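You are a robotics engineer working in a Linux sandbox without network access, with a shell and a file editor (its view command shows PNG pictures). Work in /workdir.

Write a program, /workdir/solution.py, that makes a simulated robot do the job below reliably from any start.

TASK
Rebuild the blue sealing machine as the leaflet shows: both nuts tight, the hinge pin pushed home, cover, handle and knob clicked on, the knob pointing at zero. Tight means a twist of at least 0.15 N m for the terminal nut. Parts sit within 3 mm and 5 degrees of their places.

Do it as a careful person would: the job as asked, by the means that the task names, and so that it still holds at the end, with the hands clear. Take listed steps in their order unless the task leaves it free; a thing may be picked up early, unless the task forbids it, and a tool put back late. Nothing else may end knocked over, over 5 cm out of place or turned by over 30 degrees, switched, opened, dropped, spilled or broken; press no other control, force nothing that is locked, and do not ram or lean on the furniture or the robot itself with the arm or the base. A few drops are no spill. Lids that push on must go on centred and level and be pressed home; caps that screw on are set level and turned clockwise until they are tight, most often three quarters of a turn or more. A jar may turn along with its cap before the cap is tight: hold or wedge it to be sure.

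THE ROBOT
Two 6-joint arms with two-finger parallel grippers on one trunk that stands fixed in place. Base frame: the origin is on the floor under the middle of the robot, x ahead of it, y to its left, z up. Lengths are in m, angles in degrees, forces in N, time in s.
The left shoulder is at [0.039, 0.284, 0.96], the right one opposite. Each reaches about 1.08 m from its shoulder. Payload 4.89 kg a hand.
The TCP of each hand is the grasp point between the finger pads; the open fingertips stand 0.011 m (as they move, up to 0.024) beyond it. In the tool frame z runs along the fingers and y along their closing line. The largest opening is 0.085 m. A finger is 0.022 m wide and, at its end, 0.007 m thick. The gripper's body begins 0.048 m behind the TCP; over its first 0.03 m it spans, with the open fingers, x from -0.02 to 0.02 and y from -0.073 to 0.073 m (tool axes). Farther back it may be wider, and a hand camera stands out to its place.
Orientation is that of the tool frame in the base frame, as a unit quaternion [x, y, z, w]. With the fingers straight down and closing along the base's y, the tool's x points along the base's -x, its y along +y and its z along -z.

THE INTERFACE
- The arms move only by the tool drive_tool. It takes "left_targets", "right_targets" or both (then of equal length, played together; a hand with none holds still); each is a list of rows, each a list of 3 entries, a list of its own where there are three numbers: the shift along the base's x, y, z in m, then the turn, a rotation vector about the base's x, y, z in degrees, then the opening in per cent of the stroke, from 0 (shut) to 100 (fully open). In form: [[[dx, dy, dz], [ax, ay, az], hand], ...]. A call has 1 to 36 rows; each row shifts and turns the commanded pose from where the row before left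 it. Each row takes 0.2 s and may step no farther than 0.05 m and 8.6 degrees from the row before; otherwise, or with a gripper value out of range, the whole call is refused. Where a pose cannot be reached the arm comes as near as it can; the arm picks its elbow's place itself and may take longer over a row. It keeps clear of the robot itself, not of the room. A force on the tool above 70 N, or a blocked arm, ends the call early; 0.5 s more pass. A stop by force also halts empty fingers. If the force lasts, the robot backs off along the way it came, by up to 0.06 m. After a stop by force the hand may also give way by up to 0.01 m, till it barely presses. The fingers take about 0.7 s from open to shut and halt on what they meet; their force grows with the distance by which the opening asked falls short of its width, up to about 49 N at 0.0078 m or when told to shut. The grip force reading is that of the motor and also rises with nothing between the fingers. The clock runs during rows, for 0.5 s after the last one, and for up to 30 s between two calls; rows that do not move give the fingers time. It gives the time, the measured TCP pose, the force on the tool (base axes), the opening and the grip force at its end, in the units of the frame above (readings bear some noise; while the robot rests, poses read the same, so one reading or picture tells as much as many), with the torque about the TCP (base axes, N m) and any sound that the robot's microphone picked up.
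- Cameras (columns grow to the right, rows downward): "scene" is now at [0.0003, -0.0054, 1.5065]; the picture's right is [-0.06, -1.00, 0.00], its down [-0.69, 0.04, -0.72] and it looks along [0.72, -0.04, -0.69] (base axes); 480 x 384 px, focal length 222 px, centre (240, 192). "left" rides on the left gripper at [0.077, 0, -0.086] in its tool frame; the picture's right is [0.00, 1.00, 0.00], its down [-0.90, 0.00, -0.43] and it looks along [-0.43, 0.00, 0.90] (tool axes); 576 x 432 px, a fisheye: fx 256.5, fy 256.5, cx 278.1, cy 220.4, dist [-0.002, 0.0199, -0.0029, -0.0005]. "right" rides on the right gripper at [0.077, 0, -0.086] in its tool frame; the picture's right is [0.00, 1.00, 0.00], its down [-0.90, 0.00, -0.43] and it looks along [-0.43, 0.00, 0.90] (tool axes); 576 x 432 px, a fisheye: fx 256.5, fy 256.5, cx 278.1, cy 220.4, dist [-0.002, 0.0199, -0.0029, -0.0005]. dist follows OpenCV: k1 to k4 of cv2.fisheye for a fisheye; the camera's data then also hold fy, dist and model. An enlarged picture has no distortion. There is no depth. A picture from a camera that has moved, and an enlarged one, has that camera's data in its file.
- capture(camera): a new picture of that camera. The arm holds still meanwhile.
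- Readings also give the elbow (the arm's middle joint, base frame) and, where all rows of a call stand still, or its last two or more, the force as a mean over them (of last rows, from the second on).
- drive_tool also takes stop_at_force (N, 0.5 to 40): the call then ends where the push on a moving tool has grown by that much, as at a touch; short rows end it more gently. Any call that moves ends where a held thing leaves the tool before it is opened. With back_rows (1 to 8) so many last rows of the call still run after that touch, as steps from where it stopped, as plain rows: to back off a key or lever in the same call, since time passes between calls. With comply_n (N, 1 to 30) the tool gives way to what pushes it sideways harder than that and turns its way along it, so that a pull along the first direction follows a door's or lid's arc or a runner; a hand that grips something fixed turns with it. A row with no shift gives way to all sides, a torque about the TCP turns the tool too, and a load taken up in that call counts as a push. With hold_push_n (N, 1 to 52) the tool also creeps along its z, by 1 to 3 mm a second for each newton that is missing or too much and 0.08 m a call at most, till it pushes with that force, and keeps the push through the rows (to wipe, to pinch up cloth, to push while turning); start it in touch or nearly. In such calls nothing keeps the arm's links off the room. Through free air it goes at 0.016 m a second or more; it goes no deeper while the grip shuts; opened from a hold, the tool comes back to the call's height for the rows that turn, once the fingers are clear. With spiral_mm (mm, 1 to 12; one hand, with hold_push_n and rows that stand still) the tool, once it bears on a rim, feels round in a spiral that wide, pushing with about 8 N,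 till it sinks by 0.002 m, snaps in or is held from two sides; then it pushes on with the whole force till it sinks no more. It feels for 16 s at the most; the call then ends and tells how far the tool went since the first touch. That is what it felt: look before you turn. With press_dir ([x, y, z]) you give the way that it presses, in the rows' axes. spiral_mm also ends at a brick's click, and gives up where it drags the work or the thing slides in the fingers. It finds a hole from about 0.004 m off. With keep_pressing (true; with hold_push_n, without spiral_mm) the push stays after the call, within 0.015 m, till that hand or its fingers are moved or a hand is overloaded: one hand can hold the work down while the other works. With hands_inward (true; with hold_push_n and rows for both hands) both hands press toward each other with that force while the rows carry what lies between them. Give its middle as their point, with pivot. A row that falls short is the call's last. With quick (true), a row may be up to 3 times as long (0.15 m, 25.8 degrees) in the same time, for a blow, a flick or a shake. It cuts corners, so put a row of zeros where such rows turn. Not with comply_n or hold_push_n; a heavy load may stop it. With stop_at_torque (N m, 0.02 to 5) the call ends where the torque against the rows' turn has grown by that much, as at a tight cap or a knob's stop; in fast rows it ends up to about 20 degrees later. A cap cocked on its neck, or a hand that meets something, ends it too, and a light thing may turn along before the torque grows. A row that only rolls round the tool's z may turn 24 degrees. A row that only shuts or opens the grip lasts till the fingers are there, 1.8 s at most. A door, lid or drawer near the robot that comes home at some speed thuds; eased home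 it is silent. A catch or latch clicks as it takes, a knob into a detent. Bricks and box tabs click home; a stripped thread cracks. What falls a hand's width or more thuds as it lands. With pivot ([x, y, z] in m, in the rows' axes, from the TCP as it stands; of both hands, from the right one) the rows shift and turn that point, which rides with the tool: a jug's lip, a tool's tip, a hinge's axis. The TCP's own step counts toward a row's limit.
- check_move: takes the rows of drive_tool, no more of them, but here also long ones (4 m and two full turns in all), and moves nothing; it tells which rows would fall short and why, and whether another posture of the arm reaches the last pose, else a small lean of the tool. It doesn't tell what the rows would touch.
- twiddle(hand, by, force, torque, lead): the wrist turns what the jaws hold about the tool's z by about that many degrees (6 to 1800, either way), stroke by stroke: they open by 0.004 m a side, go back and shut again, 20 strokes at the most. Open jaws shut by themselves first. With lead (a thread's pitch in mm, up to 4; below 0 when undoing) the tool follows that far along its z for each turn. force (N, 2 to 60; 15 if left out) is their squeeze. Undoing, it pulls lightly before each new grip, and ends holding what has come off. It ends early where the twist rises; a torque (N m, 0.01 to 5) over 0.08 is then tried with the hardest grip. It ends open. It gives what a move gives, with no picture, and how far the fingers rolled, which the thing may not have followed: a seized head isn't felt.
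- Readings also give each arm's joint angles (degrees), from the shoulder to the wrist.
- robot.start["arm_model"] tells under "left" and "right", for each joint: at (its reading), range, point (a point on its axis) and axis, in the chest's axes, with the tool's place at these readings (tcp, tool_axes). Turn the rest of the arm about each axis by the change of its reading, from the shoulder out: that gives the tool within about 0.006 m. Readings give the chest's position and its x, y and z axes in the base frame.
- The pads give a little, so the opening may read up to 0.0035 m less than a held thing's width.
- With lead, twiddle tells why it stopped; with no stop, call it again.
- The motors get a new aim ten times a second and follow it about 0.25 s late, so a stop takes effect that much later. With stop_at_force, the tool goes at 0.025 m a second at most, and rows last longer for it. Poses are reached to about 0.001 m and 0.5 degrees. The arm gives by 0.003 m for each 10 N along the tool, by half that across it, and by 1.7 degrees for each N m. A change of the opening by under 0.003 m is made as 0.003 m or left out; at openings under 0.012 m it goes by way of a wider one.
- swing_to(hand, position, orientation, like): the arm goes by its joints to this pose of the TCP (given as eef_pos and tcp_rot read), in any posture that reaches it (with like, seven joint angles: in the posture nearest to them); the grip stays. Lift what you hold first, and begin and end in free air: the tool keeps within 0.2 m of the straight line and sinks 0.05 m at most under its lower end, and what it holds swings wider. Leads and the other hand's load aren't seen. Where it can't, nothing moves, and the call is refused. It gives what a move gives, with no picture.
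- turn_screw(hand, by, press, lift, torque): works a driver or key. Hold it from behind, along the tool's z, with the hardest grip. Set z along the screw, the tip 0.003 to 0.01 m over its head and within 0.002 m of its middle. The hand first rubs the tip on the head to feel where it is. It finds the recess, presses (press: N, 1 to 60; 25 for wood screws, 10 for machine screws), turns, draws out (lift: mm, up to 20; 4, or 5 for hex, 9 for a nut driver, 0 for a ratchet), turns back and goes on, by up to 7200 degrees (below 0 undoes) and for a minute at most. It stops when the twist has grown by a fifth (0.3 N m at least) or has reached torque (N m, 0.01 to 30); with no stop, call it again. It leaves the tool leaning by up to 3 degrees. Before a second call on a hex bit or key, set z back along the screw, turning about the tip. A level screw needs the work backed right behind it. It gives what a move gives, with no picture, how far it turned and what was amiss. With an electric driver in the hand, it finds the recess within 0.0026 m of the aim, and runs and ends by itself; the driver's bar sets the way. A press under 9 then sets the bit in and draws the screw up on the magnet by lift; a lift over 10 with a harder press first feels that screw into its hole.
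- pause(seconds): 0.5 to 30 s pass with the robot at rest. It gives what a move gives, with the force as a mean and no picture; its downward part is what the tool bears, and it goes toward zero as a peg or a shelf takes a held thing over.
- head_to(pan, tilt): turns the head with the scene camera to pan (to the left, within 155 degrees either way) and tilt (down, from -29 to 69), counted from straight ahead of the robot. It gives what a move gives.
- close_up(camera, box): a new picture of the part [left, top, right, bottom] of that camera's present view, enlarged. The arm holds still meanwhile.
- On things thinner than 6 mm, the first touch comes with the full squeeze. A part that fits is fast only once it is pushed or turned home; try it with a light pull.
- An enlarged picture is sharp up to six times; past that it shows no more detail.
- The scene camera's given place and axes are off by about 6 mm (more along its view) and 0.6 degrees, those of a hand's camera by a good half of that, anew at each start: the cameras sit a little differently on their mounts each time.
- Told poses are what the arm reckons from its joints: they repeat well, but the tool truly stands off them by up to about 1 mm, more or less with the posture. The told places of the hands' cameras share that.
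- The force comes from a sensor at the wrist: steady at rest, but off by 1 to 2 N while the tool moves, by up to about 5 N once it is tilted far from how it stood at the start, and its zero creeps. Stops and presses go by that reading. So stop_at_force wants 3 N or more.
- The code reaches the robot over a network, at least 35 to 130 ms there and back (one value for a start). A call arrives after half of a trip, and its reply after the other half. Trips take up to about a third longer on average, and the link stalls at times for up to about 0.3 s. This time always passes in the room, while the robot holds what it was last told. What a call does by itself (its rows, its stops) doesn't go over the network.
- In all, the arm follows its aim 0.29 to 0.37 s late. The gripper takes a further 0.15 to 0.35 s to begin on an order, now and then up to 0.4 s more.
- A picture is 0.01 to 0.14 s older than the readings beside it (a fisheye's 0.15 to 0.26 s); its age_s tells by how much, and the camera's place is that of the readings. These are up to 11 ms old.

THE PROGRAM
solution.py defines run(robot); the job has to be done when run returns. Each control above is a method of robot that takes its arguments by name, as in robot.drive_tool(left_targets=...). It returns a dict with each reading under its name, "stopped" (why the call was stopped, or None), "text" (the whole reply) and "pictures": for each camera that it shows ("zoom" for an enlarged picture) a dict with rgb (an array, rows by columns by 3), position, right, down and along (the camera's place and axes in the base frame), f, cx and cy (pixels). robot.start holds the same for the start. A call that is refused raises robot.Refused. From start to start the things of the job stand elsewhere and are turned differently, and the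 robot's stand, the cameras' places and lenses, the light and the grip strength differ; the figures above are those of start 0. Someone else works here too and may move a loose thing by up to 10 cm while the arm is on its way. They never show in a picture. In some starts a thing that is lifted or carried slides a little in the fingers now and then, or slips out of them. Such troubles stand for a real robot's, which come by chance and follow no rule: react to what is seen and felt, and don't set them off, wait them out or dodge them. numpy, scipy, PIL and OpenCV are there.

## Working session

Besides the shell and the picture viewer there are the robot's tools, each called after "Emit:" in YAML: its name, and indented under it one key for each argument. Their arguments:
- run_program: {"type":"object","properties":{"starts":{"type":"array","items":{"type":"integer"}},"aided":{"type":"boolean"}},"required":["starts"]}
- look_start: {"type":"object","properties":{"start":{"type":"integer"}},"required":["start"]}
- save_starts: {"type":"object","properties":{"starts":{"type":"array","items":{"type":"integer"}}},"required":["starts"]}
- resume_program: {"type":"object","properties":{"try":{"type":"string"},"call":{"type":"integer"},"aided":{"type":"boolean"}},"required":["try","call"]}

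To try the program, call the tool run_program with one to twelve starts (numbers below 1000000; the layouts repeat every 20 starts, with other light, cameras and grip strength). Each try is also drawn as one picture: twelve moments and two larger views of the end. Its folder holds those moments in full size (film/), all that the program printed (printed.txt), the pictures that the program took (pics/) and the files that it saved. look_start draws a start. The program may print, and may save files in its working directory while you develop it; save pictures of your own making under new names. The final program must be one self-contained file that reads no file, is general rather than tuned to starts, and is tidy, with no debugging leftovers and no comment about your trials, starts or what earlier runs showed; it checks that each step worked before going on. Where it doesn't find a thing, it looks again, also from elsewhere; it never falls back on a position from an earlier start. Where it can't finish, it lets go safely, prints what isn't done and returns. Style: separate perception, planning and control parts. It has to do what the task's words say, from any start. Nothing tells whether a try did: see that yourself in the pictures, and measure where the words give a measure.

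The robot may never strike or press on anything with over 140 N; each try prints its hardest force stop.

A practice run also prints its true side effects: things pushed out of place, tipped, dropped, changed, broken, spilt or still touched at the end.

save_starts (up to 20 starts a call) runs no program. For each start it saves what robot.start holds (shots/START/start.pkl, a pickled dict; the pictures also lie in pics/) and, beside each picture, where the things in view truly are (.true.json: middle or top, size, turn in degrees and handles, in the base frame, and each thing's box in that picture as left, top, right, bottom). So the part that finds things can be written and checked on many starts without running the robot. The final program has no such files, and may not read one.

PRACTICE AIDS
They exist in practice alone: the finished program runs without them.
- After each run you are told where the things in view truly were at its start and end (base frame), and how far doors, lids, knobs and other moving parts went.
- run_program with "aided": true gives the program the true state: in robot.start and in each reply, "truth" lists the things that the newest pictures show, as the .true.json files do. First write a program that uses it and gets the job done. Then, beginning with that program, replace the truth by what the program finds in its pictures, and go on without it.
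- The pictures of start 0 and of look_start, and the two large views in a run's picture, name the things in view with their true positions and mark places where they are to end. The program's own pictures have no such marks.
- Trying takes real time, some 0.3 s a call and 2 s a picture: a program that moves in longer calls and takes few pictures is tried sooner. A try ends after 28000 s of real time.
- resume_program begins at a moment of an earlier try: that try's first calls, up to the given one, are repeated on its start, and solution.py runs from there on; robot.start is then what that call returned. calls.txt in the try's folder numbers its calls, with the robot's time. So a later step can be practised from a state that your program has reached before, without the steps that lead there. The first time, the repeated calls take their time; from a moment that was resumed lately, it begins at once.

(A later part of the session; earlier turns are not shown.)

```bash
cd /workdir && cat src/c_models.py; cat dev/e70.py; cat dev/e71.py; cat dev/log.py
```

```text
# ======================================================================
# Models of the machine, its parts, their rests and the gripper (in mm)
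# The body's x runs toward the hinge, its y from the dial to the back.
# ======================================================================

DECK, LINE, MIDDLE = 49.15, 16.1, -27.0
STUDS = (-110.0, 56.0)
SHAFT = (-30.0, -30.9)
HINGE = (109.9, 92.5)
CHEEK = 19.6
PEGS = (-104.6, -68.6)
SIDES = (-1, 1)


def span(centre, near, far, side=1):
    return centre + side * near, centre + side * far


def spot(x, y, z):
    return shift(x * MM, y * MM, z * MM)


BODY = [
    box((-134.4, 134.4), (-54.5, 54.5), (3.5, DECK), "blue", 3.0, 0.3),
    *(box(span(MIDDLE, -63.5, 63.5), span(LINE, 8.46, 10.55, s), (DECK, DECK + 4), "steel") for s in SIDES),
    *(box(span(MIDDLE, 61.4, 63.5, s), span(LINE, -8.46, 8.46), (DECK, DECK + 4), "steel") for s in SIDES),
    *(post(x, LINE, (DECK, DECK + 12.1), 16.0, "white") for x in STUDS),
    *(post(x, LINE, (DECK, DECK + 29.3), 4.9, "brass", 1.2) for x in STUDS),
    post(*SHAFT, (DECK - 2, DECK + 8.8), 5.8, "steel"),
    *(box((97.0, 128.8), span(LINE, 13.56, CHEEK, s), (DECK - 2, 103.0), "blue", 0.5) for s in SIDES),
    box((97.0, 127.8), span(LINE, -13.56, 13.56), (DECK - 2, 82.6), "blue", 0.5),
    box((124.0, 127.8), span(LINE, -13.56, 13.56), (80.0, 92.4), "blue", 0.5, 0.0),
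    *(rod(HINGE[0], span(LINE, CHEEK - 0.05, CHEEK + 0.05, s), HINGE[1], 6.8, "hole") for s in SIDES),
]

KNOB = [
    post(0, 0, (0.3, 8.6), 24.0, "white", 0.8),
    post(0, 0, (6.0, 16.1), 23.3, "white", 1.2),
    box((-1.27, 1.27), (-10.9, -0.9), (16.1, 16.3), "black"),
    post(0, 0, (0.25, 0.3), 8.2, "steel"),
]

BAR = [box((-59.9, 59.9), (-7, 7), (0, 11.9), "cream", 0.5)]

STRIP = [
    box((-74, 74), (-2.5, 2.5), (0.3, 1.1), "steel"),
    *(box(span(0, 74, 92, s), (-7.9, 7.9), (0.2, 3.85), "brass", 0.3) for s in SIDES),
    *(post(83 * s, 0, (3.85, 3.9), 6.5, "hole") for s in SIDES),
]

NUT = [
    post(0, 0, (4.1, 12.3), 23.3, "black", 0.5),
    post(0, 0, (0.05, 4.1), 12.0, "black", 0.3),
    post(0, 0, (0, 0.05), 7.4, "hole", 0, 0.5),
    post(0, 0, (12.3, 12.35), 6.2, "hole", 0, 0.5),
]

COVER = [
    box((-57.9, 57.9), (-13.4, 13.4), (14.3, 15.9), "tan", 0.3),
    *(box((-57.9, 57.9), span(0, 11.2, 13.4, s), (0, 14.3), "tan", 0.3) for s in SIDES),
]

ARM = [
    box((-121.5, 100.7), (-12.83, 12.83), (18.4, 35.9), "blue", 1.5),
    box((100.7, 120.0), (-12.95, 12.95), (18.4, 35.9), "blue", 0.3),
    box((99.6, 100.7), (-11, 11), (35.9, 35.95), "black"),
    box((-81.4, 35.4), (-10.9, 10.9), (6.5, 18.4), "steel", 0.3),
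    box((-81.4, 35.4), (-10.8, 10.8), (0.2, 6.5), "red", 0.3),
    *(post(x, 0, (33, 41.0), 6.9, "steel", 0, 0.4) for x in PEGS),
    *(rod(110, span(0, 12.9, 13.0, s), 27.35, 6.7, "hole") for s in SIDES),
]

PIN = [
    rod(0, (-32.0, -13.7), 0, 16.0, "red", 1.5),
    rod(0, (-16.0, 27.5), 0, 6.0, "steel"),
    rod(0, (27.5, 32.0), 0, 2.5, "steel", 1.0, 0.0),
]

HANDLE = [
    box((-33.7, 33.7), (-17.6, 17.6), (5.8, 15.0), "black", 2.5),
    box((-33.9, 33.9), (-17.95, 17.95), (0.05, 5.8), "black", 0.5),
    *(post(18 * s, 0, (0, 0.05), 7.4, "hole") for s in SIDES),
]

STRIP_REST = [
    box((-75, 75), (-20, 20), (0, 4.2), "tan", 0.3),
    *(box(span(0, 45, 55, s), (-20, 20), (4.2, 15.6), "tan", 0.3) for s in SIDES),
]

PIN_REST = [
    box((-20, 20), (-37.5, 37.5), (0, 5.3), "tan", 0.3),
    *(box(span(0, 3, 12, s), span(y, -4, 4), (5.3, 26.6), "tan", 0.3) for s in SIDES for y in (-6, 22)),
]

# The leaflet stands like a tent. Its frame lies under the middle of its front edge, with y to the back.
LEAFLET = [
    box((-210, 210), (0, 3), (0, 306), "white").placed(turn(X, -30)),
    box((-210, 210), (-3, 0), (0, 268), "white", 0, 0.0).placed(spot(0, 190, 0) @ turn(X, 8)),
]
WALL = [box((-2000, 2000), (205, 600), (-500, 2000), "white")]

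FULL_GAP = 0.0853
WIDEST_GRIP = 70
FINGERS_DOWN = turn(Y, 180)


def fingertip(gap):
    """How far the fingertips stand beyond the TCP; their links swing on an arc."""
    return np.sqrt(0.0575 ** 2 - (0.037 - (FULL_GAP - gap) / 2) ** 2) - 0.0327


def finger_pads(gap):
    """The two pads with their round corners, in the tool's frame."""
    inner, tip, solids = gap / 2 / MM, fingertip(gap) / MM, []
    for s in SIDES:
        for near, far, paint in ((0, 1.5, "black"), (1.5, 6.6, "grey")):
            y = sorted(span(0, inner + near, inner + far, s))
            solids += [box((-11, 11), y, (tip - 37.2, tip - 5.3), paint),
                       box((-5.7, 5.7), y, (tip - 6.3, tip), paint),
                       *(rod(5.7 * t, y, tip - 5.3, 10.6, paint) for t in SIDES)]
    return solids


def fingertip_spots(gap):
    """Small blocks at the middles of the fingertips, in the tool's frame."""
    return [box((-2, 2), span(0, gap / 2 / MM, gap / 2 / MM + 6, s), span(fingertip(gap) / MM, -4, 0), "black") for s in SIDES]


def finger_links(gap):
    """Rough bounds of what carries the pads, in the tool's frame."""
    inner, tip = gap / 2 / MM, fingertip(gap) / MM
    solids = [box((-24, 28), (-75, 75), (-130, -66), "black"), box((-24, 28), (-36, 36), (-70, -57), "black")]
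    for s in SIDES:
        solids += [box((-8.5, 8.5), span(0, inner + 6.6, inner + 15, s), (tip - 45, tip - 9), "black"),
                   box((-13, 13), span(0, inner + 2.2, inner + 34, s), (tip - 60, tip - 39), "black"),
                   box((-20, 20), span(0, min(inner, 4 + inner / 2) + 2, inner + 42, s), (-80, tip - 57), "black")]
    return solids


def gripper_blinds(gap):
    """What the gripper hides from a camera, with a little to spare."""
    inner, tip = gap / 2 / MM, fingertip(gap) / MM
    pads = [box((-11.6, 11.6), span(0, inner + 0.2, inner + 7.6, s), (tip - 38, tip + 0.3), "black") for s in SIDES]
    return pads + finger_links(gap)


def hand_spheres(gap):
    """Spheres (x, y, z, radius) round the hand and its camera, in the tool's frame."""
    inner, tip = gap / 2 / MM, fingertip(gap) / MM
    spheres = [(0, 0, -66, 22), (0, 0, -110, 50), (0, 0, -150, 52), (0, 0, -195, 58),
               (82, 0, -92, 30), (52, 0, -110, 28), (-44, 0, -102, 28)]
    for s in SIDES:
        spheres += [(x, s * (inner + 3.3), tip - 3.3, 3.3) for x in (-6.7, 0, 6.7)]
        spheres += [(x, s * (inner + 3.3), tip - z, 3.3) for x in (-7.7, 0, 7.7) for z in (8, 14, 21, 28, 35)]
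        spheres += [(x, s * (inner + 9), tip - z, 6) for x in (-3, 3) for z in (17, 27, 37)]
        spheres += [(0, s * (inner + 16), tip - 50, 14), (0, s * 27, -66, 22), (0, s * (41 + 0.28 * inner), -68, 22)]
    return np.array(spheres) * MM


UPRIGHT, INVERTED = pose(), turn(Y, 180)
ON_END, ON_SIDE = ([turn(axis, 90 * s) for s in SIDES] for axis in (Y, X))
SIDES_UP = (UPRIGHT, INVERTED, *ON_END, *ON_SIDE)


@dataclass
class Grip:
    """One way to take a part: its width there, the lowest height of the fingertips, and where the pads may lie (mm)."""
    width: float
    floor: float
    yaws: tuple = (0,)
    spots: tuple = ((0, 0),)
    lean: float = 40
    cost: float = 0.0


@dataclass
class Part:
    """A part and how it goes into the machine. Lengths are in mm.

    Its seat is given on the body, or on the part that carries it. alike lists the turns that
    leave it the same, attitudes those in which it may come to lie, and probes are its mating
    features. It goes in along way for depth, to its seat changed by poise, and may stop short
    of that by slack.
    """
    name: str
    solids: list
    seat: np.ndarray
    alike: list
    grips: list
    probes: tuple
    depth: float
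    slack: float = 2.8
    clicks: bool = False
    round: bool = False
    way: tuple = (0, 0, -1)
    poise: np.ndarray = field(default_factory=pose)
    rest: list = field(default_factory=list)
    raised: float = 0.0
    carrier: str = None
    attitudes: tuple = (UPRIGHT,)

    @property
    def extent(self):
        return np.ptp(corners_of(self.solids), axis=0)

    @property
    def size(self):
        return self.extent.max() / 2

    def lie(self, attitude):
        """The part's pose over a place on the ground, as it rests there in an attitude."""
        corners = corners_of(placed(self.solids, attitude))
        return moved(attitude, -np.r_[corners.mean(0)[:2], corners[:, 2].min()])

    def period(self, attitude):
        """The turn on the ground after which the part looks about the same again."""
        if self.round:
            return 1 if abs(attitude[2, 2]) > 0.5 else 360
        return 180 if self.alike is EITHER_END and abs(attitude[2, 2]) > 0.5 else 360

    def attitude(self, at):
        """The attitude that has the same side up as a pose."""
        return max(SIDES_UP, key=lambda attitude: attitude[2, :3] @ at[2, :3])

    def wrongness(self, at):
        """How many quarter turns it takes to get the part upright from a pose."""
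        return round(1 - self.attitude(at)[2, 2])

    def handholds(self, attitude, lean):
        """Yield grips on the part as it lies over a place on the ground, wherever the pads get a firm hold of it."""
        solids = placed(self.solids, self.lie(attitude))
        points = lattice(solids, 1.5 * MM)
        points = points[np.min([solid.distance(points) for solid in solids], axis=0) < 0.7 * MM] / MM
        floor = max(0.2 * points[:, 2].max(), 1.5)
        for yaw in range(0, 180, 15):
            x, y, _ = apply(turn(Z, -yaw), points[points[:, 2] > floor + 1]).T
            for along in np.linspace(x.min() + 6.5, x.max() - 6.5, 3 + 2 * int(np.ptp(x) / 35)):
                pinched, spanned = (y[np.abs(x - along) < reach] for reach in (6, 12))
                if len(pinched) and 3 < np.ptp(spanned) < min(np.ptp(pinched) + 1, WIDEST_GRIP):
                    width, place = np.ptp(spanned), apply(turn(Z, yaw), (along, (spanned.min() + spanned.max()) / 2, 0))
                    yield Grip(width, floor, (yaw, yaw + 180), (place[:2],), lean, place @ place / 900 + width / 10)


def along_x(*places):
    return tuple((x, 0) for x in places)


ALL_ROUND = tuple(range(0, 360, 15))
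ONE_WAY = [pose()]
EITHER_END = [pose(), turn(Z, 180)]
PITCH, FREE_TURNS = 0.8, 5.0
BY_A_LUG = Grip(15.8, 1.5, (0, 180), along_x(-83, 83), lean=30)

PARTS = {part.name: part for part in (
    Part("knob", KNOB, spot(*SHAFT, DECK), ONE_WAY, [Grip(24, 3, ALL_ROUND)], ((0, 0, 5),), 9,
         clicks=True, round=True, attitudes=(UPRIGHT, INVERTED, ON_END[0])),
    Part("bar", BAR, spot(MIDDLE, LINE, DECK), EITHER_END, [Grip(14, 5, spots=along_x(0, -20, 20))],
         ((55, 0, 0), (-55, 0, 0)), 4, 2.0, attitudes=(UPRIGHT, ON_SIDE[0])),
    Part("strip", STRIP, spot(MIDDLE, LINE, DECK + 12), EITHER_END,
         [Grip(5, -2.5, spots=along_x(0, -14, 14, -27, 27), lean=30)], ((83, 0, 0), (-83, 0, 0)), 14.8, 3.3,
         poise=spot(0, 0, 2.7), rest=STRIP_REST, raised=15.9, attitudes=(UPRIGHT, ON_SIDE[0])),
    *(Part(name, NUT, spot(x, LINE, DECK + 16), [turn(Z, a) for a in ALL_ROUND], [Grip(23.3, 2.5)], ((0, 0, 3),),
           9.5, 3.0, round=True, poise=spot(0, 0, PITCH * FREE_TURNS), attitudes=(UPRIGHT, INVERTED, ON_END[0]))
      for name, x in zip(("first nut", "second nut"), STUDS)),
    Part("cover", COVER, spot(MIDDLE, LINE, DECK + 0.1), EITHER_END, [Grip(26.8, 4, spots=along_x(0, -15, 15))],
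         ((55, 0, 0), (-55, 0, 0)), 13.5, clicks=True, attitudes=(UPRIGHT, INVERTED, ON_SIDE[0])),
    Part("arm", ARM, spot(HINGE[0] - 110, LINE, HINGE[1] - 27.35), ONE_WAY,
         [Grip(25.7, 19, (180,), along_x(15, 0, 30, -15)), Grip(25.7, 19, (0,), along_x(15, 0, 30, -15), cost=1.5)],
         ((112, 0, 27),), 23.5, 8.0, way=(1, 0, 0), poise=spot(110, 0, 31) @ turn(Y, 5) @ spot(-110, 0, -27),
         attitudes=(UPRIGHT, INVERTED, *ON_SIDE)),
    Part("pin", PIN, spot(HINGE[0], LINE - CHEEK + 13.7, HINGE[1]), [turn(Y, a) for a in (0, -10, 10, -20, 20)],
         [Grip(16, -7.5, (90,), ((0, -26.5), (0, -30))), Grip(16, -7.5, (270,), ((0, -26.5), (0, -30)), cost=1.0)],
         ((0, 30, 0), (0, -20, 0)), 45.7, way=(0, 1, 0), rest=PIN_REST, raised=25.2,
         attitudes=(turn(Z, 90) @ turn(X, -8),)),
    Part("handle", HANDLE, spot(np.mean(PEGS), 0, 35.9), EITHER_END,
         [Grip(35.9, 3, spots=along_x(0, -10, 10)), Grip(67.8, 3, (90,), cost=2.0)], ((18, 0, 0), (-18, 0, 0)),
         5.3, clicks=True, carrier="arm", attitudes=(UPRIGHT, INVERTED, ON_SIDE[0])),
)}


part=PARTS['handle']; F=Fitter(scout,part); world.note_fitted(part); h='left'; rig.openings[h]=20; rig.rest()
F.hold=arms.planner.hold_on_seat(part,[Grip(0,16,ALL_ROUND[::3])])
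def meas():
    views=F.look_at_seat(); nom=world.body@PARTS['arm'].seat@part.seat
    at=scout.gauge.fitted(views,part,world.seat(part),play=(2,3,3))
    _log('HANDLE vs nominal',_v(step_of(inverse(nom)@at)*_U)); return level(at)
def trial(dx,dy,dz=15,top=38):
    at=meas(); rig.set_gap(h,0)
    side=np.sign((inverse(at)@rig.tool(h))[1,1]) or 1
    T=at@spot(dx,dy,dz)@turn(Z,0 if side>0 else 180)@turn(X,6)@spot(0,6.6,0)@turn(Y,0)@FINGERS_DOWN@shift(z=-fingertip(0))
    rig.line(h,moved(T,.025*Z)); rig.line(h,moved(T,.003*Z)); rig.tare(h); c=rig.catches; t0=rig.tool(h); m0=np.array(rig.reading[h+'_torque']); R=at[:3,:3]
    _log('TRIAL',dx,dy)
    rig.catches=-50; rig.press(h,-Z,top,.02)
    _log('  at end d',_v((rig.tool(h)-T)[:3,3]@R*1000),'F',_v(rig.force(h)@R),'M',_v((rig.reading[h+'_torque']-m0)@R,2))
    rig.ease(h); arms.lift(h); rig.set_gap(h,.04); _log('  NET',rig.catches+50)
for a in eval(open('/workdir/dev/e70.txt').read()): trial(*a)
meas(); _tr('handle','cover','pressing')
part=PARTS['handle']; F=Fitter(scout,part); world.note_fitted(part); h='left'; rig.openings[h]=20; rig.rest()
rig.set_gap(h,0); at=level(world.seat(part))
side=np.sign((inverse(at)@rig.tool(h))[1,1]) or 1
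for yaw,lean,tilt in ((0,0,0),(0,25,0),(0,-25,0),(0,0,10),(0,0,-10),(0,0,0)):
    T=at@spot(63,0,0)@turn(Z,yaw+(0 if side>0 else 180))@turn(X,tilt)@turn(Y,lean)@FINGERS_DOWN@shift(z=-fingertip(0))
    rig.line(h,moved(T,.03*Z)); rig.line(h,moved(T,.008*Z)); rig.tare(h); out=[]
    for f in (3,6,10):
        rig.press(h,-Z,f,.02); out.append('%.1f@%.1f'%((rig.tool(h)@shift(z=fingertip(0)))[2,3]*1000-at[2,3]*1000,rig.force(h)[2]))
    _log('TRIAL',lean,tilt,'angle off %.1f'%apart(rig.tool(h),T)[1],*out); rig.ease(h); arms.lift(h,.025)


# ---- development logging
import inspect as _i, pickle as _p, time as _t, os as _os, json as _j
np.set_printoptions(suppress=True,precision=1,linewidth=220)
_U=np.r_[[1000]*3,[57.3]*3]; _S=dict(n=0,calls=0,rig=None,truth=[],fitter=None,t0=_t.time(),quiet=0)
_f=open('log.txt','w')
def _log(*a): print('%4d %4.0f'%(_S['calls'],_S['rig'].reading['time']),*a,file=_f,flush=True)
_v=lambda v,p=1:' '.join('%.*f'%(p,x) for x in v)
_call=Rig.call
def _c(self,control,**k):
    _S['rig']=self; r=_call(self,control,**k); _S['calls']+=1
    if r.get('truth'): _S['truth']=r['truth']
    if r.get('stopped') or r.get('heard'): _log('   !',control,'stopped:',r.get('stopped'),'heard:',r.get('heard'))
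    return r
Rig.call=_c
_locate=locate
def locate(sights,guess,belief,*a,**k):
    fit=_locate(sights,guess,belief,*a,**k); who=_i.stack()[1].function
    if who=='<genexpr>' and _i.stack()[2].function=='fitted': who='fitted'
    if who in('<genexpr>','<listcomp>','seek','tumbled'): return fit
    _S['n']+=1; name='f%03d_%s'%(_S['n'],who)
    _log('  ',name,'d',_v(step_of(inverse(guess)@fit.at)*_U),'sup %.2f n %d'%(fit.support,fit.count))
    ims=[]
    for view,solids in sights:
        im=view.rgb.copy()
        try: e,px,n=seen_outline(view,solids,fit.at,6)
        except Exception: continue
        for p,w in zip(px,e.weights):
            if np.abs(p).max()<5000: cv2.circle(im,tuple(np.round(p*16).astype(int)),12,(255,0,0) if w>=.5 else (255,255,0),-1,cv2.LINE_AA,4)
        ims.append(np.pad(im,((0,max(576-im.shape[0],0)),(0,0),(0,0)))[:576])
    cv2.imwrite(name+'.jpg',np.hstack(ims)[...,::-1])
    sl=[(dict(v.__dict__,rgb=cv2.imencode('.png',v.rgb)[1],_tones={},blinds=[s.__dict__ for s in v.blinds]),[s.__dict__ for s in so]) for v,so in sights]
    _p.dump((sl,guess,belief,a,k,fit.__dict__),open(name+'.pkl','wb'))
    return fit
def _wrap(cls,name,before=None,after=None):
    f=getattr(cls,name)
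    def g(self,*a,**k):
        if before: before(self,*a,**k)
        r=f(self,*a,**k)
        if after: after(self,r,*a,**k)
        return r
    setattr(cls,name,g)
_play=Rig.play
def _pl(self,hand,path,**k):
    r=_play(self,hand,path,**k); who=_i.stack()[2].function; F=_S['fitter']
    if who in ('press','tighten') or _i.stack()[3].function=='~' or _i.stack()[1].function in('ease','press'):
        e=''
        if F and F.held is not None and F.plan.stage is None:
            e=_v(step_of(inverse(F.planner.poised(F.part,0))@F.held_pose()@inverse(F.plan.alike))*_U)
        _log('     ',e,'F',_v(self.force(hand),0),'M',_v(self.reading[hand+'_torque'],2),'gap %.1f'%(self.gap(hand)*1000))
    return r
Rig.play=_pl
def _state(F):
    _S['fitter']=F; _log('=====',F.part.name,'real %.0f cpu %.0f'%(_t.time()-_S['t0'],_t.process_time()))
    e=F.scout.eyes
    _p.dump(dict(calls=_S['calls'],world=dict(F.world.__dict__,felt=[]),cor=e.corrections,mounts=e.mounts,lenses={k:dict(v.__dict__,_tones={}) for k,v in e.lenses.items()},op=F.rig.openings,start={k:v for k,v in _S['start'].items() if k!='pictures'}),open('state_%s.pkl'%F.part.name.replace(' ','_'),'wb'))
_wrap(Fitter,'install',_state)
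def _plan(P,r,part,*a):
    if r: H=r.hold; _log(' plan',H.hand,'lean %.0f yaw %.0f at'%(np.degrees(np.arcsin(H.tool[:3,2]@H.anchor[:3,0])),heading(H.anchor)),_v(H.anchor[:3,3]*1000,0),'cost %.1f'%H.cost,'spare %.0f src'%(H.spare*1000),_at(P.world.loose[part.name]),'STAGE '+_at(r.stage) if r.stage is not None else '','ROUGH'*r.rough,'RELAY '+_at(r.relay[0]) if r.relay else '',part.name)
_at=lambda A:_v(A[:3,3],3)+' %.0f up '%heading(A)+_v(A[2,:3],1)
def _ex(S,r,part,place,eye): _log(' examine',_v(place[:3,3],3),'->',_at(r[1])+' sup %.2f'%r[0] if r[0]>.7 else None)
_wrap(Scout,'examine',None,_ex)
def _tu(G,r,views,part,place,eye):
    _S['n']+=1; _p.dump(dict(name=part.name,place=place,eye=eye,world=dict(G.world.__dict__,felt=[]),views=[dict(v.__dict__,rgb=cv2.imencode('.png',v.rgb)[1],_tones={},blinds=[s.__dict__ for s in v.blinds]) for v in views]),open('f%03d_tumbled.pkl'%_S['n'],'wb'))
    ims=[]
    for v in views:
        im=v.rgb.copy()
        for p in seen_outline(v,part.solids,r[1],6)[1] if r[0] else []:
            if np.abs(p).max()<5000: cv2.circle(im,tuple(np.round(p*16).astype(int)),12,(255,0,0),-1,cv2.LINE_AA,4)
        ims.append(np.pad(im,((0,max(576-im.shape[0],0)),(0,0),(0,0)))[:576])
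    cv2.imwrite('f%03d_tumbled.jpg'%_S['n'],np.hstack(ims)[...,::-1])
_wrap(Gauge,'tumbled',None,_tu)
_wrap(Planner,'transfer',None,_plan)
_wrap(World,'find',None,lambda W,r,part,c:_log(' find',part.name,(_v(W.loose[part.name][:3,3],3)+' %.0f'%heading(W.loose[part.name])) if r else 'NONE'))
_wrap(Arms,'shut_on',None,lambda A,r,H:_i.stack()[2].function=='stroke' or _log('  shut gap %.1f force %.0f'%(A.rig.gap(H.hand)*1000,A.rig.reading[H.hand+'_grasp_force'])))
_wrap(Rig,'align',None,lambda R,r,h,g,way,pr,**k:_log('  aligned',_v((apply(R.tool(h),pr)-apply(g,pr)).ravel()*1000,2)))
def _un(F): _S['gf']=F.rig.reading[F.hold.hand+'_grasp_force']
_wrap(NutFitter,'unhand',_un,lambda F,r:_log('   ',_i.stack()[2].function,F.sweep,'grip %.0f twist %.2f F'%(_S['gf'],r[3]),_v(r[:3],0),'off',_v(F.offsets[:,:2].ravel()*1000)))
def _tr(*words):
    for t in _S['truth']:
        if any(w in t['name'] for w in (words or [_S['fitter'].part.name.split()[-1] if _S['fitter'] else 'body'])): _log('  TRUE',t['name'],_v(t['centre'],3),'yaw',t['yaw'],'tilt',t.get('tilt'),'z',t.get('foot_top_z'))
_wrap(Setback,'__init__',lambda s,*a:(_log('SETBACK',*a),_tr()))
_wrap(Rig,'set_gap',None,lambda R,r,h,g:_i.stack()[2].function=='secure' and _log('   gap asked %.1f is %.1f grip %.0f F'%(g*1000,R.gap(h)*1000,R.reading[h+'_grasp_force']),_v(R.force(h),0)))
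_wrap(Fitter,'seek',None,lambda F,r,*a:_tr())
_wrap(Fitter,'install',None,lambda F,r:_tr())
_wrap(Rig,'rock',None,lambda R,r,h,*a:_log('  rocked F',_v(R.force(h),0)))
_run=run
def run(robot):
    _S['start']=robot.start
    if not _os.path.exists('/workdir/resume.txt'): _run(robot)
    else:
        _w=open('/workdir/resume.txt').read().split(); st=_p.load(open(_w[0],'rb')); _S['calls']=st['calls']; _S['start']=st['start']
        rig=Rig(robot); rig.openings=st['op']; _S['rig']=rig; _w[1:] or rig.rest(); world=World(**{k:v for k,v in st['world'].items() if k!='fast'}); eyes=Eyes.__new__(Eyes)
        eyes.rig,eyes.corrections,eyes.mounts,eyes.lenses=rig,st['cor'],st['mounts'],{}
        for k,d in st['lenses'].items(): eyes.lenses[k]=View.__new__(View); eyes.lenses[k].__dict__.update(d)
        arms=Arms(rig,Planner(st['start'],world)); scout=Scout(arms,Gauge(eyes,world))
        if _w[1:]: return exec(open(_w[1]).read(),dict(globals(),**locals()))
        try:
            for n in PARTS:
                if n not in world.fitted: FITTERS.get(n,Fitter)(scout,PARTS[n]).install()
        except Setback as s: print('gave up',s)
        arms.park(*HANDS)
    _log('END real %.0f cpu %.0f'%(_t.time()-_S['t0'],_t.process_time()))
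```

```bash
cd /workdir && cat src/f_eyes.py | sed -n 95,205p; grep -n "class World" -A75 src/e_find.py; cat lg; cat ev; cat ck
```

```text
        return [self.eyes.wide(hand)] + [self.close(hand, point, 25 * MM) for point in points]

    def close(self, hand, point, radius):
        return self.eyes.close(hand, point + grid(*[(-radius, radius)] * 3))

    def loose(self, views, part):
        """Measure a loose part. Tells whether it lay about where it was thought to."""
        world, at = self.world, self.world.loose[part.name]
        attitude, on_rest = part.attitude(at), world.on_rest(part)
        lie = part.lie(attitude)
        solids, lowered = placed(part.solids, lie), lie @ spot(0, 0, -part.raised)
        rest = placed(part.rest, lowered) if on_rest else []
        others = world.standing() + world.lying(part.name, part.name if on_rest else None)
        fit = locate(sights_of(views, solids + rest, others), at @ inverse(lie), spread((8, 8, 2), (0.2, 0.2, 6)),
                     (10, 10, 0), (0, 0, 4 * (part.period(attitude) > 1)), grain=1.5)
        if on_rest and fit.support > TRUSTED:
            world.rests[part.name] = fit.at @ lowered
            fit = locate(sights_of(views, solids + placed(rest, pose(), 0.0), others), fit.at,
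                         spread((2, 2, 0.5), (0.2, 0.2, 1)), (0, 0, 0), grain=1.5)
        if fit.support < TRUSTED:
            return False
        world.loose[part.name] = self.oriented(views, part, fit.at @ lie)
        return True

    def tumbled(self, views, part, place, eye):
        """The merit and the pose of a part that lies anyhow, from pictures taken at two sides.

        It was seen at a place on the ground from an eye, but may as well lie askew on something, nearer to that eye.
        """
        others = self.world.standing() + self.world.lying()
        nearer = (eye - place[:3, 3]) / (eye[2] - place[2, 3])
        swerve, pitch = (np.degrees(min(length * MM / part.size, 0.45)) for length in (13, 24))
        best, most, grain = (0.0, place), 0.0, 2 if part.round else 3.5
        rises = (0, 6, 16, 26) if part.round or place[2, 3] < self.world.table + 20 * MM else (0, 6, 16, 26, -12, -22)
        for rise, attitude in itertools.product(rises, part.attitudes):
            lie, period = part.lie(attitude), part.period(attitude)
            sights = sights_of(views, placed(part.solids, lie), others)
            belief = spread((12, 12, 6), (10, pitch, swerve)) if rise else spread((12, 12, 1), (0.2, 0.2, swerve))
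            ranges = (12, 9, 6 * (rise != 0)), (0, pitch * (rise != 0 and not part.round), swerve * (period > 1))
            at = max((locate(sights, moved(place, rise * MM * nearer) @ turn(Z, yaw), belief, *ranges, grain)
                      for yaw in range(0, period, 45 if part.round else 180)), key=lambda fit: fit.evidence).at
            singles = [locate([sight], at, spread((3, 3, 0.5), (0.2, 0.2, swerve)), (3, 3, 0),
                              (0, 0, 20 * (part.round and period > 1)), grain=1.5) for sight in sights]
            painted = np.mean([likeness(*sight, at) for sight in sights])
            evidence = painted * sum(fit.evidence - CLEARLY * fit.count * (rise != 0) for fit in singles)
            if evidence > most:
                best, most = (painted + np.mean([fit.support for fit in singles]), at @ lie), evidence
        return best[0], self.oriented(views, part, best[1])

    def oriented(self, views, part, at):
        """A part's pose; that of the upright knob turned to its mark, if a view shows all of its top."""
        top = apply(at, grid((-8, 8), (-8, 8), [17]) * MM)
        for view in views if part.solids is KNOB and part.attitude(at) is UPRIGHT else ():
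            free = cast(view.blinds + self.world.standing(), view.eye, unit(top - view.eye))[0]
            if (free > np.linalg.norm(top - view.eye, axis=1)).all():
                return self.by_mark(view, at)
        return at

    @staticmethod
    def by_mark(view, knob):
        """The knob's pose, turned to where its mark is seen."""
        turns = [turn(Z, yaw) for yaw in range(0, 360, 2)]
        marks = np.array([apply(knob @ by, grid([0], (-4, -6, -8, -9.5), [16.3]) * MM) for by in turns])
        shade = sample(view.tones(0.8), view.project(marks))[..., 0].mean(1)
        return knob @ turns[sum(np.roll(shade, k) for k in range(-4, 5)).argmin()]

    @classmethod
    def by_slope(cls, view, knob):
        """The same from an enlarged picture, and finer, by the slope of the mark's middle line."""
        knob = cls.by_mark(view, knob)
        along, across = np.linspace(-9.7, -2, 30), np.linspace(-3, 3, 61)
        points = grid(across, along, [16.3]).reshape(len(across), len(along), 3) * MM
        shade = sample(view.tones(0.8), view.project(apply(knob, points)))[..., 0]
        dark, light = np.percentile(shade, (15, 70))
        ink = np.clip(3 * (light - shade) / max(light - dark, 1) - 1, 1e-6, 1)
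        return knob @ turn(Z, -np.degrees(np.polyfit(along, across @ ink / ink.sum(0), 1)[0]))

    def held(self, views, part, hold, guess):
        """The pose of a part between the pads, where it may have slid or swung; None if it is not seen."""
        sights, best = sights_of(views, placed(part.solids, inverse(hold.anchor))), None
        for slide, swing in ((1, 1), (4, 3), (12, 12)):
            belief = spread((0.4 + 0.6 * slide, 0.3, 0.4 + 0.5 * slide), (0.2, swing, 2 if part.round else 0.4))
            fit = locate(sights, guess @ hold.anchor, belief, (slide, 0, slide), (0, swing, 0))
            if best is None or fit.support > best.support + CLEARLY:
                best = fit
            if slide > 1 and best.support > SURE:
                break
        return best.at @ inverse(hold.anchor) if best.support > TRUSTED else None

    def machine(self, views, others=(), but=None):
        """Measure the body as this hand sees it. Tells whether it stood about where it was thought to."""
        sights = sights_of(views, self.world.assembly(but), others)
        for reach, twist, grain in ((4, 0, 1.0), (15, 3, 2.0)):
            belief = spread((reach, reach, 2.5), (0.15, 0.15, 0.3 + twist))
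            fit = locate(sights, level(self.world.body), belief, (reach, reach, 2), (0, 0, twist), grain)
            if fit.support > TRUSTED:
                self.world.body = fit.at
                return True
        return False

    def fitted(self, views, part, expected, others=(), play=(2, 2, 5), twist=(0, 3, 1.5)):
        """The pose of a part in the machine, within some play (mm, degrees) of what is expected; or None."""
        sights = sights_of(views, part.solids, self.world.machine(but=part.name) + list(others))
        flat, free = (locate(sights, expected, spread(np.maximum(shifts, 0.5), np.maximum(turns, 0.2)), shifts, turns)
                      for shifts, turns in ((np.multiply(play, X + Y), np.multiply(twist, Z)), (play, twist)))
        fit = flat if flat.support > max(free.support - 2 * CLEARLY, TRUSTED) else free
        return fit.at if fit.support > TRUSTED else None


201:class World:
202-    """What is known of the things: poses in the base frame, but those of fitted parts in the body's."""
203-    body: np.ndarray = None
204-    leaflet: np.ndarray = None
205-    loose: dict = field(default_factory=dict)
206-    rests: dict = field(default_factory=dict)
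207-    fitted: dict = field(default_factory=dict)
208-    clutter: np.ndarray = field(default_factory=lambda: np.zeros((0, 3)))
209-    felt: list = field(default_factory=list)
210-    trodden: list = field(default_factory=list)
211-
212-    @property
213-    def table(self):
214-        return self.body[2, 3]
215-
216-    def seat(self, part):
217-        return self.body @ self.fitted.get(part.carrier, pose()) @ part.seat
218-
219-    def note_fitted(self, part):
220-        self.fitted[part.name] = inverse(self.body) @ self.seat(part)
221-        self.loose.pop(part.name, None)
222-
223-    def assembly(self, but=None):
224-        """The body with the fitted parts, in its own frame. Only the body's edges count in a fit."""
225-        return BODY + [solid for name, at in self.fitted.items() if name != but
226-                       for solid in placed(PARTS[name].solids, at, 0.0)]
227-
228-    def machine(self, but=None):
229-        return placed(self.assembly(but), self.body)
230-
231-    def lying(self, but=None, but_rest=None):
232-        """The loose parts and the rests."""
233-        parts = [placed(PARTS[name].solids, at) for name, at in self.loose.items() if name != but]
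234-        rests = [placed(PARTS[name].rest, at) for name, at in self.rests.items() if name != but_rest]
235-        return [solid for solids in parts + rests for solid in solids]
236-
237-    def on_rest(self, part):
238-        if part.name not in self.rests:
239-            return False
240-        distance, angle = apart(self.loose[part.name], self.rests[part.name] @ spot(0, 0, part.raised))
241-        return distance < 5 * MM and angle < 3
242-
243-    def standing(self):
244-        """The tall things, which hide the table behind them."""
245-        return self.machine() + placed(LEAFLET, self.leaflet)
246-
247-    def inland(self, point):
248-        """How far a point lies within the places where things were found, which are on the table for certain."""
249-        rim = cv2.convexHull(np.array(self.trodden)[:, :2].astype(np.float32))
250-        return cv2.pointPolygonTest(rim, (float(point[0]), float(point[1])), True)
251-
252-    def guesses(self, part, views, centre, radius):
253-        """Where pictures from one place hint at a lost part: a few places on the table or the deck, the likeliest first."""
254-        views = [view.behind(view.blinds + placed(LEAFLET, self.leaflet)) for view in views]
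255-        known, finds = self.machine() + self.lying(), []
256-        table = Chart(views, np.r_[centre[:2], self.table], radius)
257-        deck = Chart(views, apply(self.body, DECK * MM * Z), 0.25)
258-        on_deck = BODY[0].placed(self.body).distance(deck.cells) < 2.5 * CHART_HEIGHT
259-        for chart, ground in ((table, ~table.covered(self.machine(), 1, 0)), (deck, on_deck)):
260-            tints = chart.unexplained(part.solids, known) * ground[..., None]
261-            chart.views = [view.behind(view.blinds + self.machine()) for view in views]
262-            for attitude in part.attitudes:
263-                finds += chart.finds(tints, placed(part.solids, part.lie(attitude)), part.period(attitude), 5)
264-        places = []
265-        for merit, _, at in sorted(finds, key=lambda find: -find[0]):
266-            if merit > 0.6 and self.inland(at[:3, 3]) > -0.12 and all(apart(at, place)[0] > 30 * MM for place in places):
267-                places.append(at)
268-        return places[:4]
269-
270-    def find_rest(self, part, chart):
271-        """Seek a part's rest alone in a chart, and note where it stands."""
272-        at = chart.seek(part.rest, part.period(UPRIGHT), self.lying(part.name, part.name))
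273-        if at is not None:
274-            self.rests[part.name] = at
275-
276-    def find(self, part, chart):
#!/bin/bash
# lg RUN [all]: log without press traces / truth
if [ "$2" = all ]; then grep -v '   truth' /workdir/runs/$1/log.txt; else grep -v '^ *[0-9]\+ \+[0-9]\+       ' /workdir/runs/$1/log.txt | grep -v '   truth'; fi | cut -c1-170
#!/bin/bash
grep -A1 'heard:\|HANDLE\|TRIAL\|at end\|NET\|TRUE' /workdir/runs/$1/log.txt | awk '/heard:/{sub(/.*heard:/,"",$0); printf "   %s", $0; f=1; next} f{for(i=1;i<=NF;i++) if($i=="F") printf " at %s %s %s", $(i+1),$(i+2),$(i+3); print ""; f=0} /HANDLE|TRIAL|at end|NET|TRUE/{print}'
#!/usr/bin/env python3
import sys,glob,re
for d in sorted(glob.glob('/workdir/runs/'+sys.argv[1])):
    S={s.split(' real')[0]:s for s in open(d+'/log.txt').read().split('===== ')[1:]}; o=d.split('start')[1]+':'
    for n in ('first nut','second nut'):
        if n in S:
            t=re.findall(r'tighten (\d+) grip \S+ twist (\S+)',S[n]); r=re.findall(r'run_down (\d+)',S[n])
            o+=' nut %.1ft '%(sum(map(int,r))/360)+'/'.join(x[1] for x in t)
    if 'pin' in S:
        f=re.findall(r'_fitted d \S+ (\S+) .* sup (\S+)',S['pin']); F=[sum(float(x)**2 for x in m[:2])**.5 for m in re.findall(r' F (\S+) (\S+) (\S+) M',S['pin'])]
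        o+=' pin '+' '.join('%.1f(%s)'%(17-float(a),b) for a,b in f[::2])+' Fmed %.0f max %.0f'%(sorted(F)[len(F)//2],max(F)) if F else ''
    o+=' snaps '+''.join(n[0] for n in S if 'heard: snap' in S[n])+' aligns '+''.join(str(S[n].count('aligned')) for n in S)
    print(o)
```

```bash
cd /workdir && ls runs | tail -20; for r in 043_start55 043_start56 043_start57 043_start58 042_start43; do echo == $r; awk '/===== handle/{p=1} p' runs/$r/log.txt | grep -v "^.\{10\} *f[0-9]" | cut -c1-150 | head -40; done
```

```text
042_start48
042_start49
042_start50
042_start51
043_start52
043_start53
043_start54
043_start55
043_start56
043_start57
043_start58
043_start59
043_start60
043_start61
043_start62
043_start63
044_start56
045_start55
046_start55
047_start55
== 043_start55
 546  850 ===== handle real 1920 cpu 50
 546  850  plan left lean 10 yaw 0 at 0 0 9 cost 0.2 spare 16 src 0.894 0.239 0.730 86 up 0.0 0.0 1.0    handle
 555  868   shut gap 36.1 force 37
 568  885   aligned 0.01 0.08 0.22 -0.07 0.09 0.22
 570  887       -0.1 -0.3 6.5 0.4 -0.0 0.1 F -0 -1 -0 M 0.10 -0.07 0.06 gap 36.1
 571  888       0.0 -0.4 4.0 0.4 -0.0 0.1 F 0 -0 0 M 0.05 0.01 0.05 gap 36.1
 572  889       -0.1 -0.4 1.8 0.4 -0.0 0.1 F -0 -1 0 M 0.15 -0.03 0.05 gap 36.1
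 573  890       -0.2 -0.3 0.9 0.4 -0.0 0.1 F 0 -0 2 M 0.16 0.04 0.03 gap 36.1
 574  890       -0.2 -0.4 0.9 0.3 0.1 0.1 F 0 -0 4 M 0.17 0.03 0.04 gap 36.1
 575  891       -0.3 -0.4 0.8 0.3 0.1 0.1 F 0 -1 6 M 0.21 0.09 0.04 gap 36.1
 576  892       -0.3 -0.2 0.5 0.3 0.1 0.1 F -1 -0 9 M 0.22 0.06 0.05 gap 36.1
 577  893       -0.3 0.1 0.4 0.3 0.1 0.1 F -1 -0 13 M 0.22 0.11 0.05 gap 36.1
 578  894       -0.2 0.3 0.6 0.3 0.1 0.1 F -1 -0 15 M 0.23 0.14 0.05 gap 36.1
 579  895       -0.3 0.4 0.5 0.3 0.1 0.1 F 0 -0 20 M 0.22 0.17 0.03 gap 36.1
 580  896    ! drive_tool stopped: None heard: pop
 580  896       -0.1 0.5 0.5 0.2 -0.0 0.1 F -0 -0 21 M 0.20 0.16 0.03 gap 36.1
 581  896    ! drive_tool stopped: None heard: snap
 581  896       -0.2 0.8 0.3 0.4 -0.0 0.1 F -1 -0 24 M 0.18 0.16 0.03 gap 36.1
 581  896   rocked F -1 -0 24
 582  897        F -0 -0 14 M 0.19 0.05 0.04 gap 36.1
 583  898        F 1 -1 9 M 0.22 0.02 0.05 gap 36.1
 584  899        F 1 -1 6 M 0.19 -0.02 0.04 gap 36.1
 585  900        F -0 1 2 M 0.14 -0.06 0.06 gap 36.1
 592  911 END real 2044 cpu 56
== 043_start56
 539  843 ===== handle real 1866 cpu 52
 539  843  plan left lean 30 yaw 90 at 0 0 11 cost 4.2 spare 16 src 1.007 0.335 0.729 31 up 0.0 0.0 1.0    handle
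 550  865   shut gap 68.0 force 36
 561  881   aligned -0.15 -0.22 -0.60 -0.18 -0.22 -0.59
 563  883       0.2 -0.3 5.5 0.1 0.0 0.0 F 0 0 -0 M -0.08 -0.02 -0.04 gap 68.0
 564  884       0.3 -0.6 3.4 0.1 0.0 0.0 F 0 0 -0 M -0.02 -0.02 -0.01 gap 68.0
 565  885       0.3 -0.3 1.6 0.1 0.0 0.0 F 0 0 0 M -0.08 0.01 -0.03 gap 68.0
 566  886       0.2 -0.4 1.4 0.0 0.0 0.0 F 0 0 2 M -0.07 0.06 -0.01 gap 68.0
 567  886       0.2 -0.5 1.4 0.1 -0.0 0.2 F 1 1 6 M -0.07 0.08 -0.01 gap 68.0
 568  887       0.4 -0.4 1.3 0.3 -0.1 0.1 F 0 1 9 M -0.09 0.10 -0.03 gap 68.0
 569  888       0.3 -0.3 0.9 0.4 -0.1 0.1 F 0 1 11 M -0.15 0.11 -0.07 gap 68.0
 570  889       0.3 -0.2 0.9 0.4 -0.1 0.1 F -0 1 14 M -0.14 0.14 -0.05 gap 68.0
 571  890       0.3 -0.1 0.8 0.4 -0.0 0.2 F -0 2 17 M -0.15 0.18 -0.07 gap 68.0
 572  891       0.5 0.3 0.7 0.5 -0.1 0.1 F -1 2 20 M -0.14 0.17 -0.06 gap 68.0
 573  892       0.4 0.4 0.8 0.7 -0.1 0.1 F -1 1 23 M -0.17 0.19 -0.07 gap 68.0
 574  892       0.5 0.3 0.7 0.9 -0.2 0.2 F 0 2 25 M -0.15 0.11 -0.07 gap 68.0
 575  893       0.3 0.2 0.5 1.0 -0.2 -0.0 F 0 0 26 M -0.16 0.08 -0.08 gap 68.0
 579  902   rocked F -1 2 25
 580  903        F 2 -0 16 M -0.15 -0.21 -0.05 gap 68.0
 581  904        F 1 -0 11 M -0.13 -0.20 -0.04 gap 68.0
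 582  905        F 0 1 7 M -0.13 -0.17 -0.05 gap 68.0
 583  906        F 1 0 3 M -0.17 -0.12 -0.08 gap 68.0
 584  906        F 2 0 2 M -0.10 -0.12 -0.05 gap 68.0
 595  920        F 0 -0 0 M -0.03 -0.11 0.00 gap 0.0
 596  921        F 0 0 0 M -0.10 -0.05 -0.01 gap 0.0
 597  922        F 1 0 1 M -0.08 -0.03 -0.01 gap 0.0
 598  923        F 1 -0 1 M -0.05 -0.01 0.00 gap 0.0
 599  924        F 0 0 2 M -0.13 -0.01 -0.02 gap 0.0
 600  924        F -0 0 6 M -0.09 -0.03 -0.02 gap 0.0
 601  925        F -0 1 10 M -0.12 0.01 -0.02 gap 0.0
 602  926        F -0 0 13 M -0.09 0.06 -0.02 gap 0.0
 603  927        F -1 0 16 M -0.01 0.05 0.00 gap 0.0
 604  928        F 0 0 19 M -0.07 0.05 -0.01 gap 0.0
 605  929        F 0 0 21 M -0.03 0.08 -0.01 gap 0.0
 606  930        F -3 1 24 M 0.04 0.15 -0.01 gap 0.0
 607  931        F -3 -1 27 M -0.07 0.09 -0.02 gap 0.0
 608  932        F -2 1 29 M -0.03 0.11 -0.03 gap 0.0
 609  932        F -2 1 32 M -0.02 0.15 -0.05 gap 0.0
 610  933    ! drive_tool stopped: None heard: pop
 610  933        F -3 -0 36 M -0.12 0.18 -0.02 gap 0.0
== 043_start57
 550  946 ===== handle real 2110 cpu 50
 550  946  plan left lean 0 yaw 0 at 0 0 8 cost 0.0 spare 16 src 0.818 0.380 0.728 168 up 0.0 0.0 1.0    handle
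 561  969   shut gap 35.9 force 45
 572  986   aligned 0.22 -0.16 0.30 0.29 -0.15 0.27
 574  988       0.1 0.4 6.5 0.0 -0.0 -0.1 F 0 -0 1 M -0.04 0.00 0.01 gap 35.9
 575  989       0.4 0.1 4.2 0.0 -0.0 -0.1 F 0 -0 0 M -0.08 0.01 0.02 gap 35.9
 576  990       0.3 0.2 2.3 0.0 -0.0 -0.1 F 0 -0 0 M -0.05 0.03 0.02 gap 35.9
 577  991       0.2 0.3 1.0 0.1 0.0 -0.1 F 0 0 2 M -0.05 0.05 0.01 gap 35.9
 578  992       0.1 0.3 0.8 0.2 0.1 -0.1 F 0 0 5 M -0.04 0.10 0.01 gap 35.9
 579  993       0.1 0.4 0.8 0.2 0.1 -0.1 F -0 0 6 M -0.02 0.08 0.02 gap 35.9
 580  994       0.2 0.4 0.4 0.0 0.3 -0.1 F -0 1 9 M 0.01 0.19 0.02 gap 35.9
 581  995       0.2 0.6 0.3 0.2 0.3 -0.1 F -1 0 12 M 0.03 0.16 0.01 gap 35.9
 582  996       0.3 0.5 0.2 0.3 0.2 -0.1 F 0 1 15 M 0.02 0.16 0.02 gap 35.9
 583  997       0.5 0.9 -0.0 0.3 0.2 -0.1 F -2 1 19 M -0.01 0.17 0.01 gap 35.9
 584  998       0.5 1.3 -0.1 0.5 -0.1 -0.2 F -1 1 22 M -0.05 0.13 0.01 gap 35.9
 585  999    ! drive_tool stopped: None heard: pop, snap
 585  999       0.4 0.7 -0.9 0.2 0.1 -0.1 F -2 2 26 M -0.08 0.34 -0.02 gap 35.9
 585  999   rocked F -2 2 26
 586 1000    ! drive_tool stopped: None heard: snap
 586 1000        F 1 -1 14 M -0.06 0.13 0.03 gap 35.9
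 587 1001        F 1 1 7 M -0.04 -0.02 0.02 gap 35.9
 588 1002        F 0 1 4 M -0.07 0.03 0.04 gap 35.9
 589 1003        F 1 -2 2 M -0.09 0.01 0.06 gap 35.9
 596 1014 END real 2236 cpu 57
== 043_start58
 564  926 ===== handle real 2027 cpu 52
 564  926  plan left lean 0 yaw 0 at 0 0 8 cost 0.0 spare 16 src 0.833 0.279 0.729 23 up 0.0 0.0 1.0    handle
 573  946   shut gap 36.0 force 41
 582  961   aligned 0.08 -0.02 -0.19 -0.05 -0.04 -0.05
 584  963       0.0 -0.1 6.2 -0.2 0.2 0.2 F -0 0 0 M -0.08 0.01 0.01 gap 36.0
 585  964       -0.1 -0.1 3.9 -0.3 0.1 0.2 F -1 0 0 M -0.07 -0.05 0.00 gap 36.0
 586  965       -0.1 -0.3 1.9 -0.3 0.1 0.2 F -1 0 1 M -0.07 -0.05 0.01 gap 36.0
 587  966       -0.4 0.1 1.6 -0.2 0.3 0.2 F -1 -0 3 M 0.07 -0.07 0.03 gap 36.0
 588  967       -0.3 0.3 1.6 -0.2 0.3 0.2 F -1 -0 4 M 0.08 -0.08 0.03 gap 36.0
 589  968       -0.3 0.5 1.5 -0.1 0.4 0.2 F -1 -0 6 M 0.12 -0.07 0.03 gap 36.0
 590  969       -0.3 0.4 1.2 0.0 0.3 0.2 F 0 -0 9 M 0.09 -0.01 0.04 gap 36.0
 591  970       0.3 0.6 0.9 -0.2 0.3 0.2 F -2 0 14 M 0.07 -0.02 0.03 gap 36.0
 592  971       0.3 0.7 0.8 0.1 0.2 0.2 F -1 0 15 M 0.07 -0.05 0.03 gap 36.0
 593  972    ! drive_tool stopped: None heard: snap
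 593  972       -0.3 0.4 -0.2 0.2 0.3 0.2 F -1 1 19 M 0.13 0.07 0.02 gap 36.0
 593  972   rocked F -1 1 19
 594  973        F 1 -1 10 M 0.29 -0.01 0.02 gap 36.0
 595  974        F -0 -0 5 M 0.20 0.03 0.01 gap 36.0
 596  975        F 2 -1 3 M 0.21 -0.10 0.06 gap 36.0
 597  976        F -0 0 4 M 0.14 -0.03 0.02 gap 36.0
 598  976        F -0 -0 1 M 0.15 -0.04 0.02 gap 36.0
 605  988 END real 2149 cpu 58
== 042_start43
 573  918 ===== handle real 2104 cpu 53
 573  918  plan left lean 0 yaw 0 at 0 0 8 cost 0.0 spare 16 src 0.863 0.261 0.730 128 up 0.0 0.0 1.0    handle
 583  938   shut gap 35.9 force 44
 590  948   aligned 0.07 -0.03 0.14 0.06 -0.03 0.23
 592  950       -0.1 0.2 6.0 -0.2 0.2 0.0 F 0 0 -0 M 0.05 0.06 0.01 gap 35.9
 593  951       0.1 -0.0 4.5 -0.2 0.2 0.0 F 0 0 -0 M 0.06 0.10 0.01 gap 35.9
 594  952       -0.2 0.1 2.4 -0.0 0.1 0.0 F -0 -0 -0 M 0.07 0.02 0.01 gap 35.9
 595  953       -0.1 0.3 0.8 -0.0 0.1 0.0 F -0 0 1 M 0.05 0.00 0.02 gap 35.9
 596  954       -0.2 0.3 0.6 -0.1 0.4 0.0 F -0 0 4 M 0.12 0.02 0.02 gap 35.9
 597  955       -0.2 0.4 0.5 -0.1 0.4 0.0 F -0 0 6 M 0.14 0.04 0.02 gap 35.9
 598  956       0.1 0.7 0.1 -0.1 0.4 0.0 F -1 1 8 M 0.14 0.10 0.01 gap 35.9
 599  957       0.2 1.0 0.1 -0.1 0.4 0.0 F -1 0 13 M 0.24 0.18 0.01 gap 35.9
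 600  958       0.3 1.1 -0.0 0.2 0.4 0.0 F -0 1 16 M 0.15 0.17 0.01 gap 35.9
 601  958       0.3 1.0 -0.1 0.2 0.3 0.0 F -0 0 19 M 0.23 0.24 0.02 gap 35.9
 602  959    ! drive_tool stopped: None heard: pop
 602  959       0.4 1.2 -0.2 0.3 0.3 0.0 F -0 1 21 M 0.20 0.19 0.02 gap 35.9
 603  960    ! drive_tool stopped: None heard: snap
 603  960       0.5 1.3 -0.4 0.4 0.1 -0.1 F -1 1 25 M 0.12 0.17 0.00 gap 35.9
 603  960   rocked F -1 1 25
 604  961        F 0 0 15 M 0.20 0.17 0.01 gap 35.9
 605  962        F 1 -0 9 M 0.20 0.11 0.00 gap 35.9
 606  963        F 0 0 4 M 0.17 0.06 0.01 gap 35.9
 607  964        F -0 0 4 M 0.14 0.05 0.00 gap 35.9
 608  965        F 0 0 3 M 0.11 0.06 0.01 gap 35.9
 615  976 END real 2227 cpu 59
```

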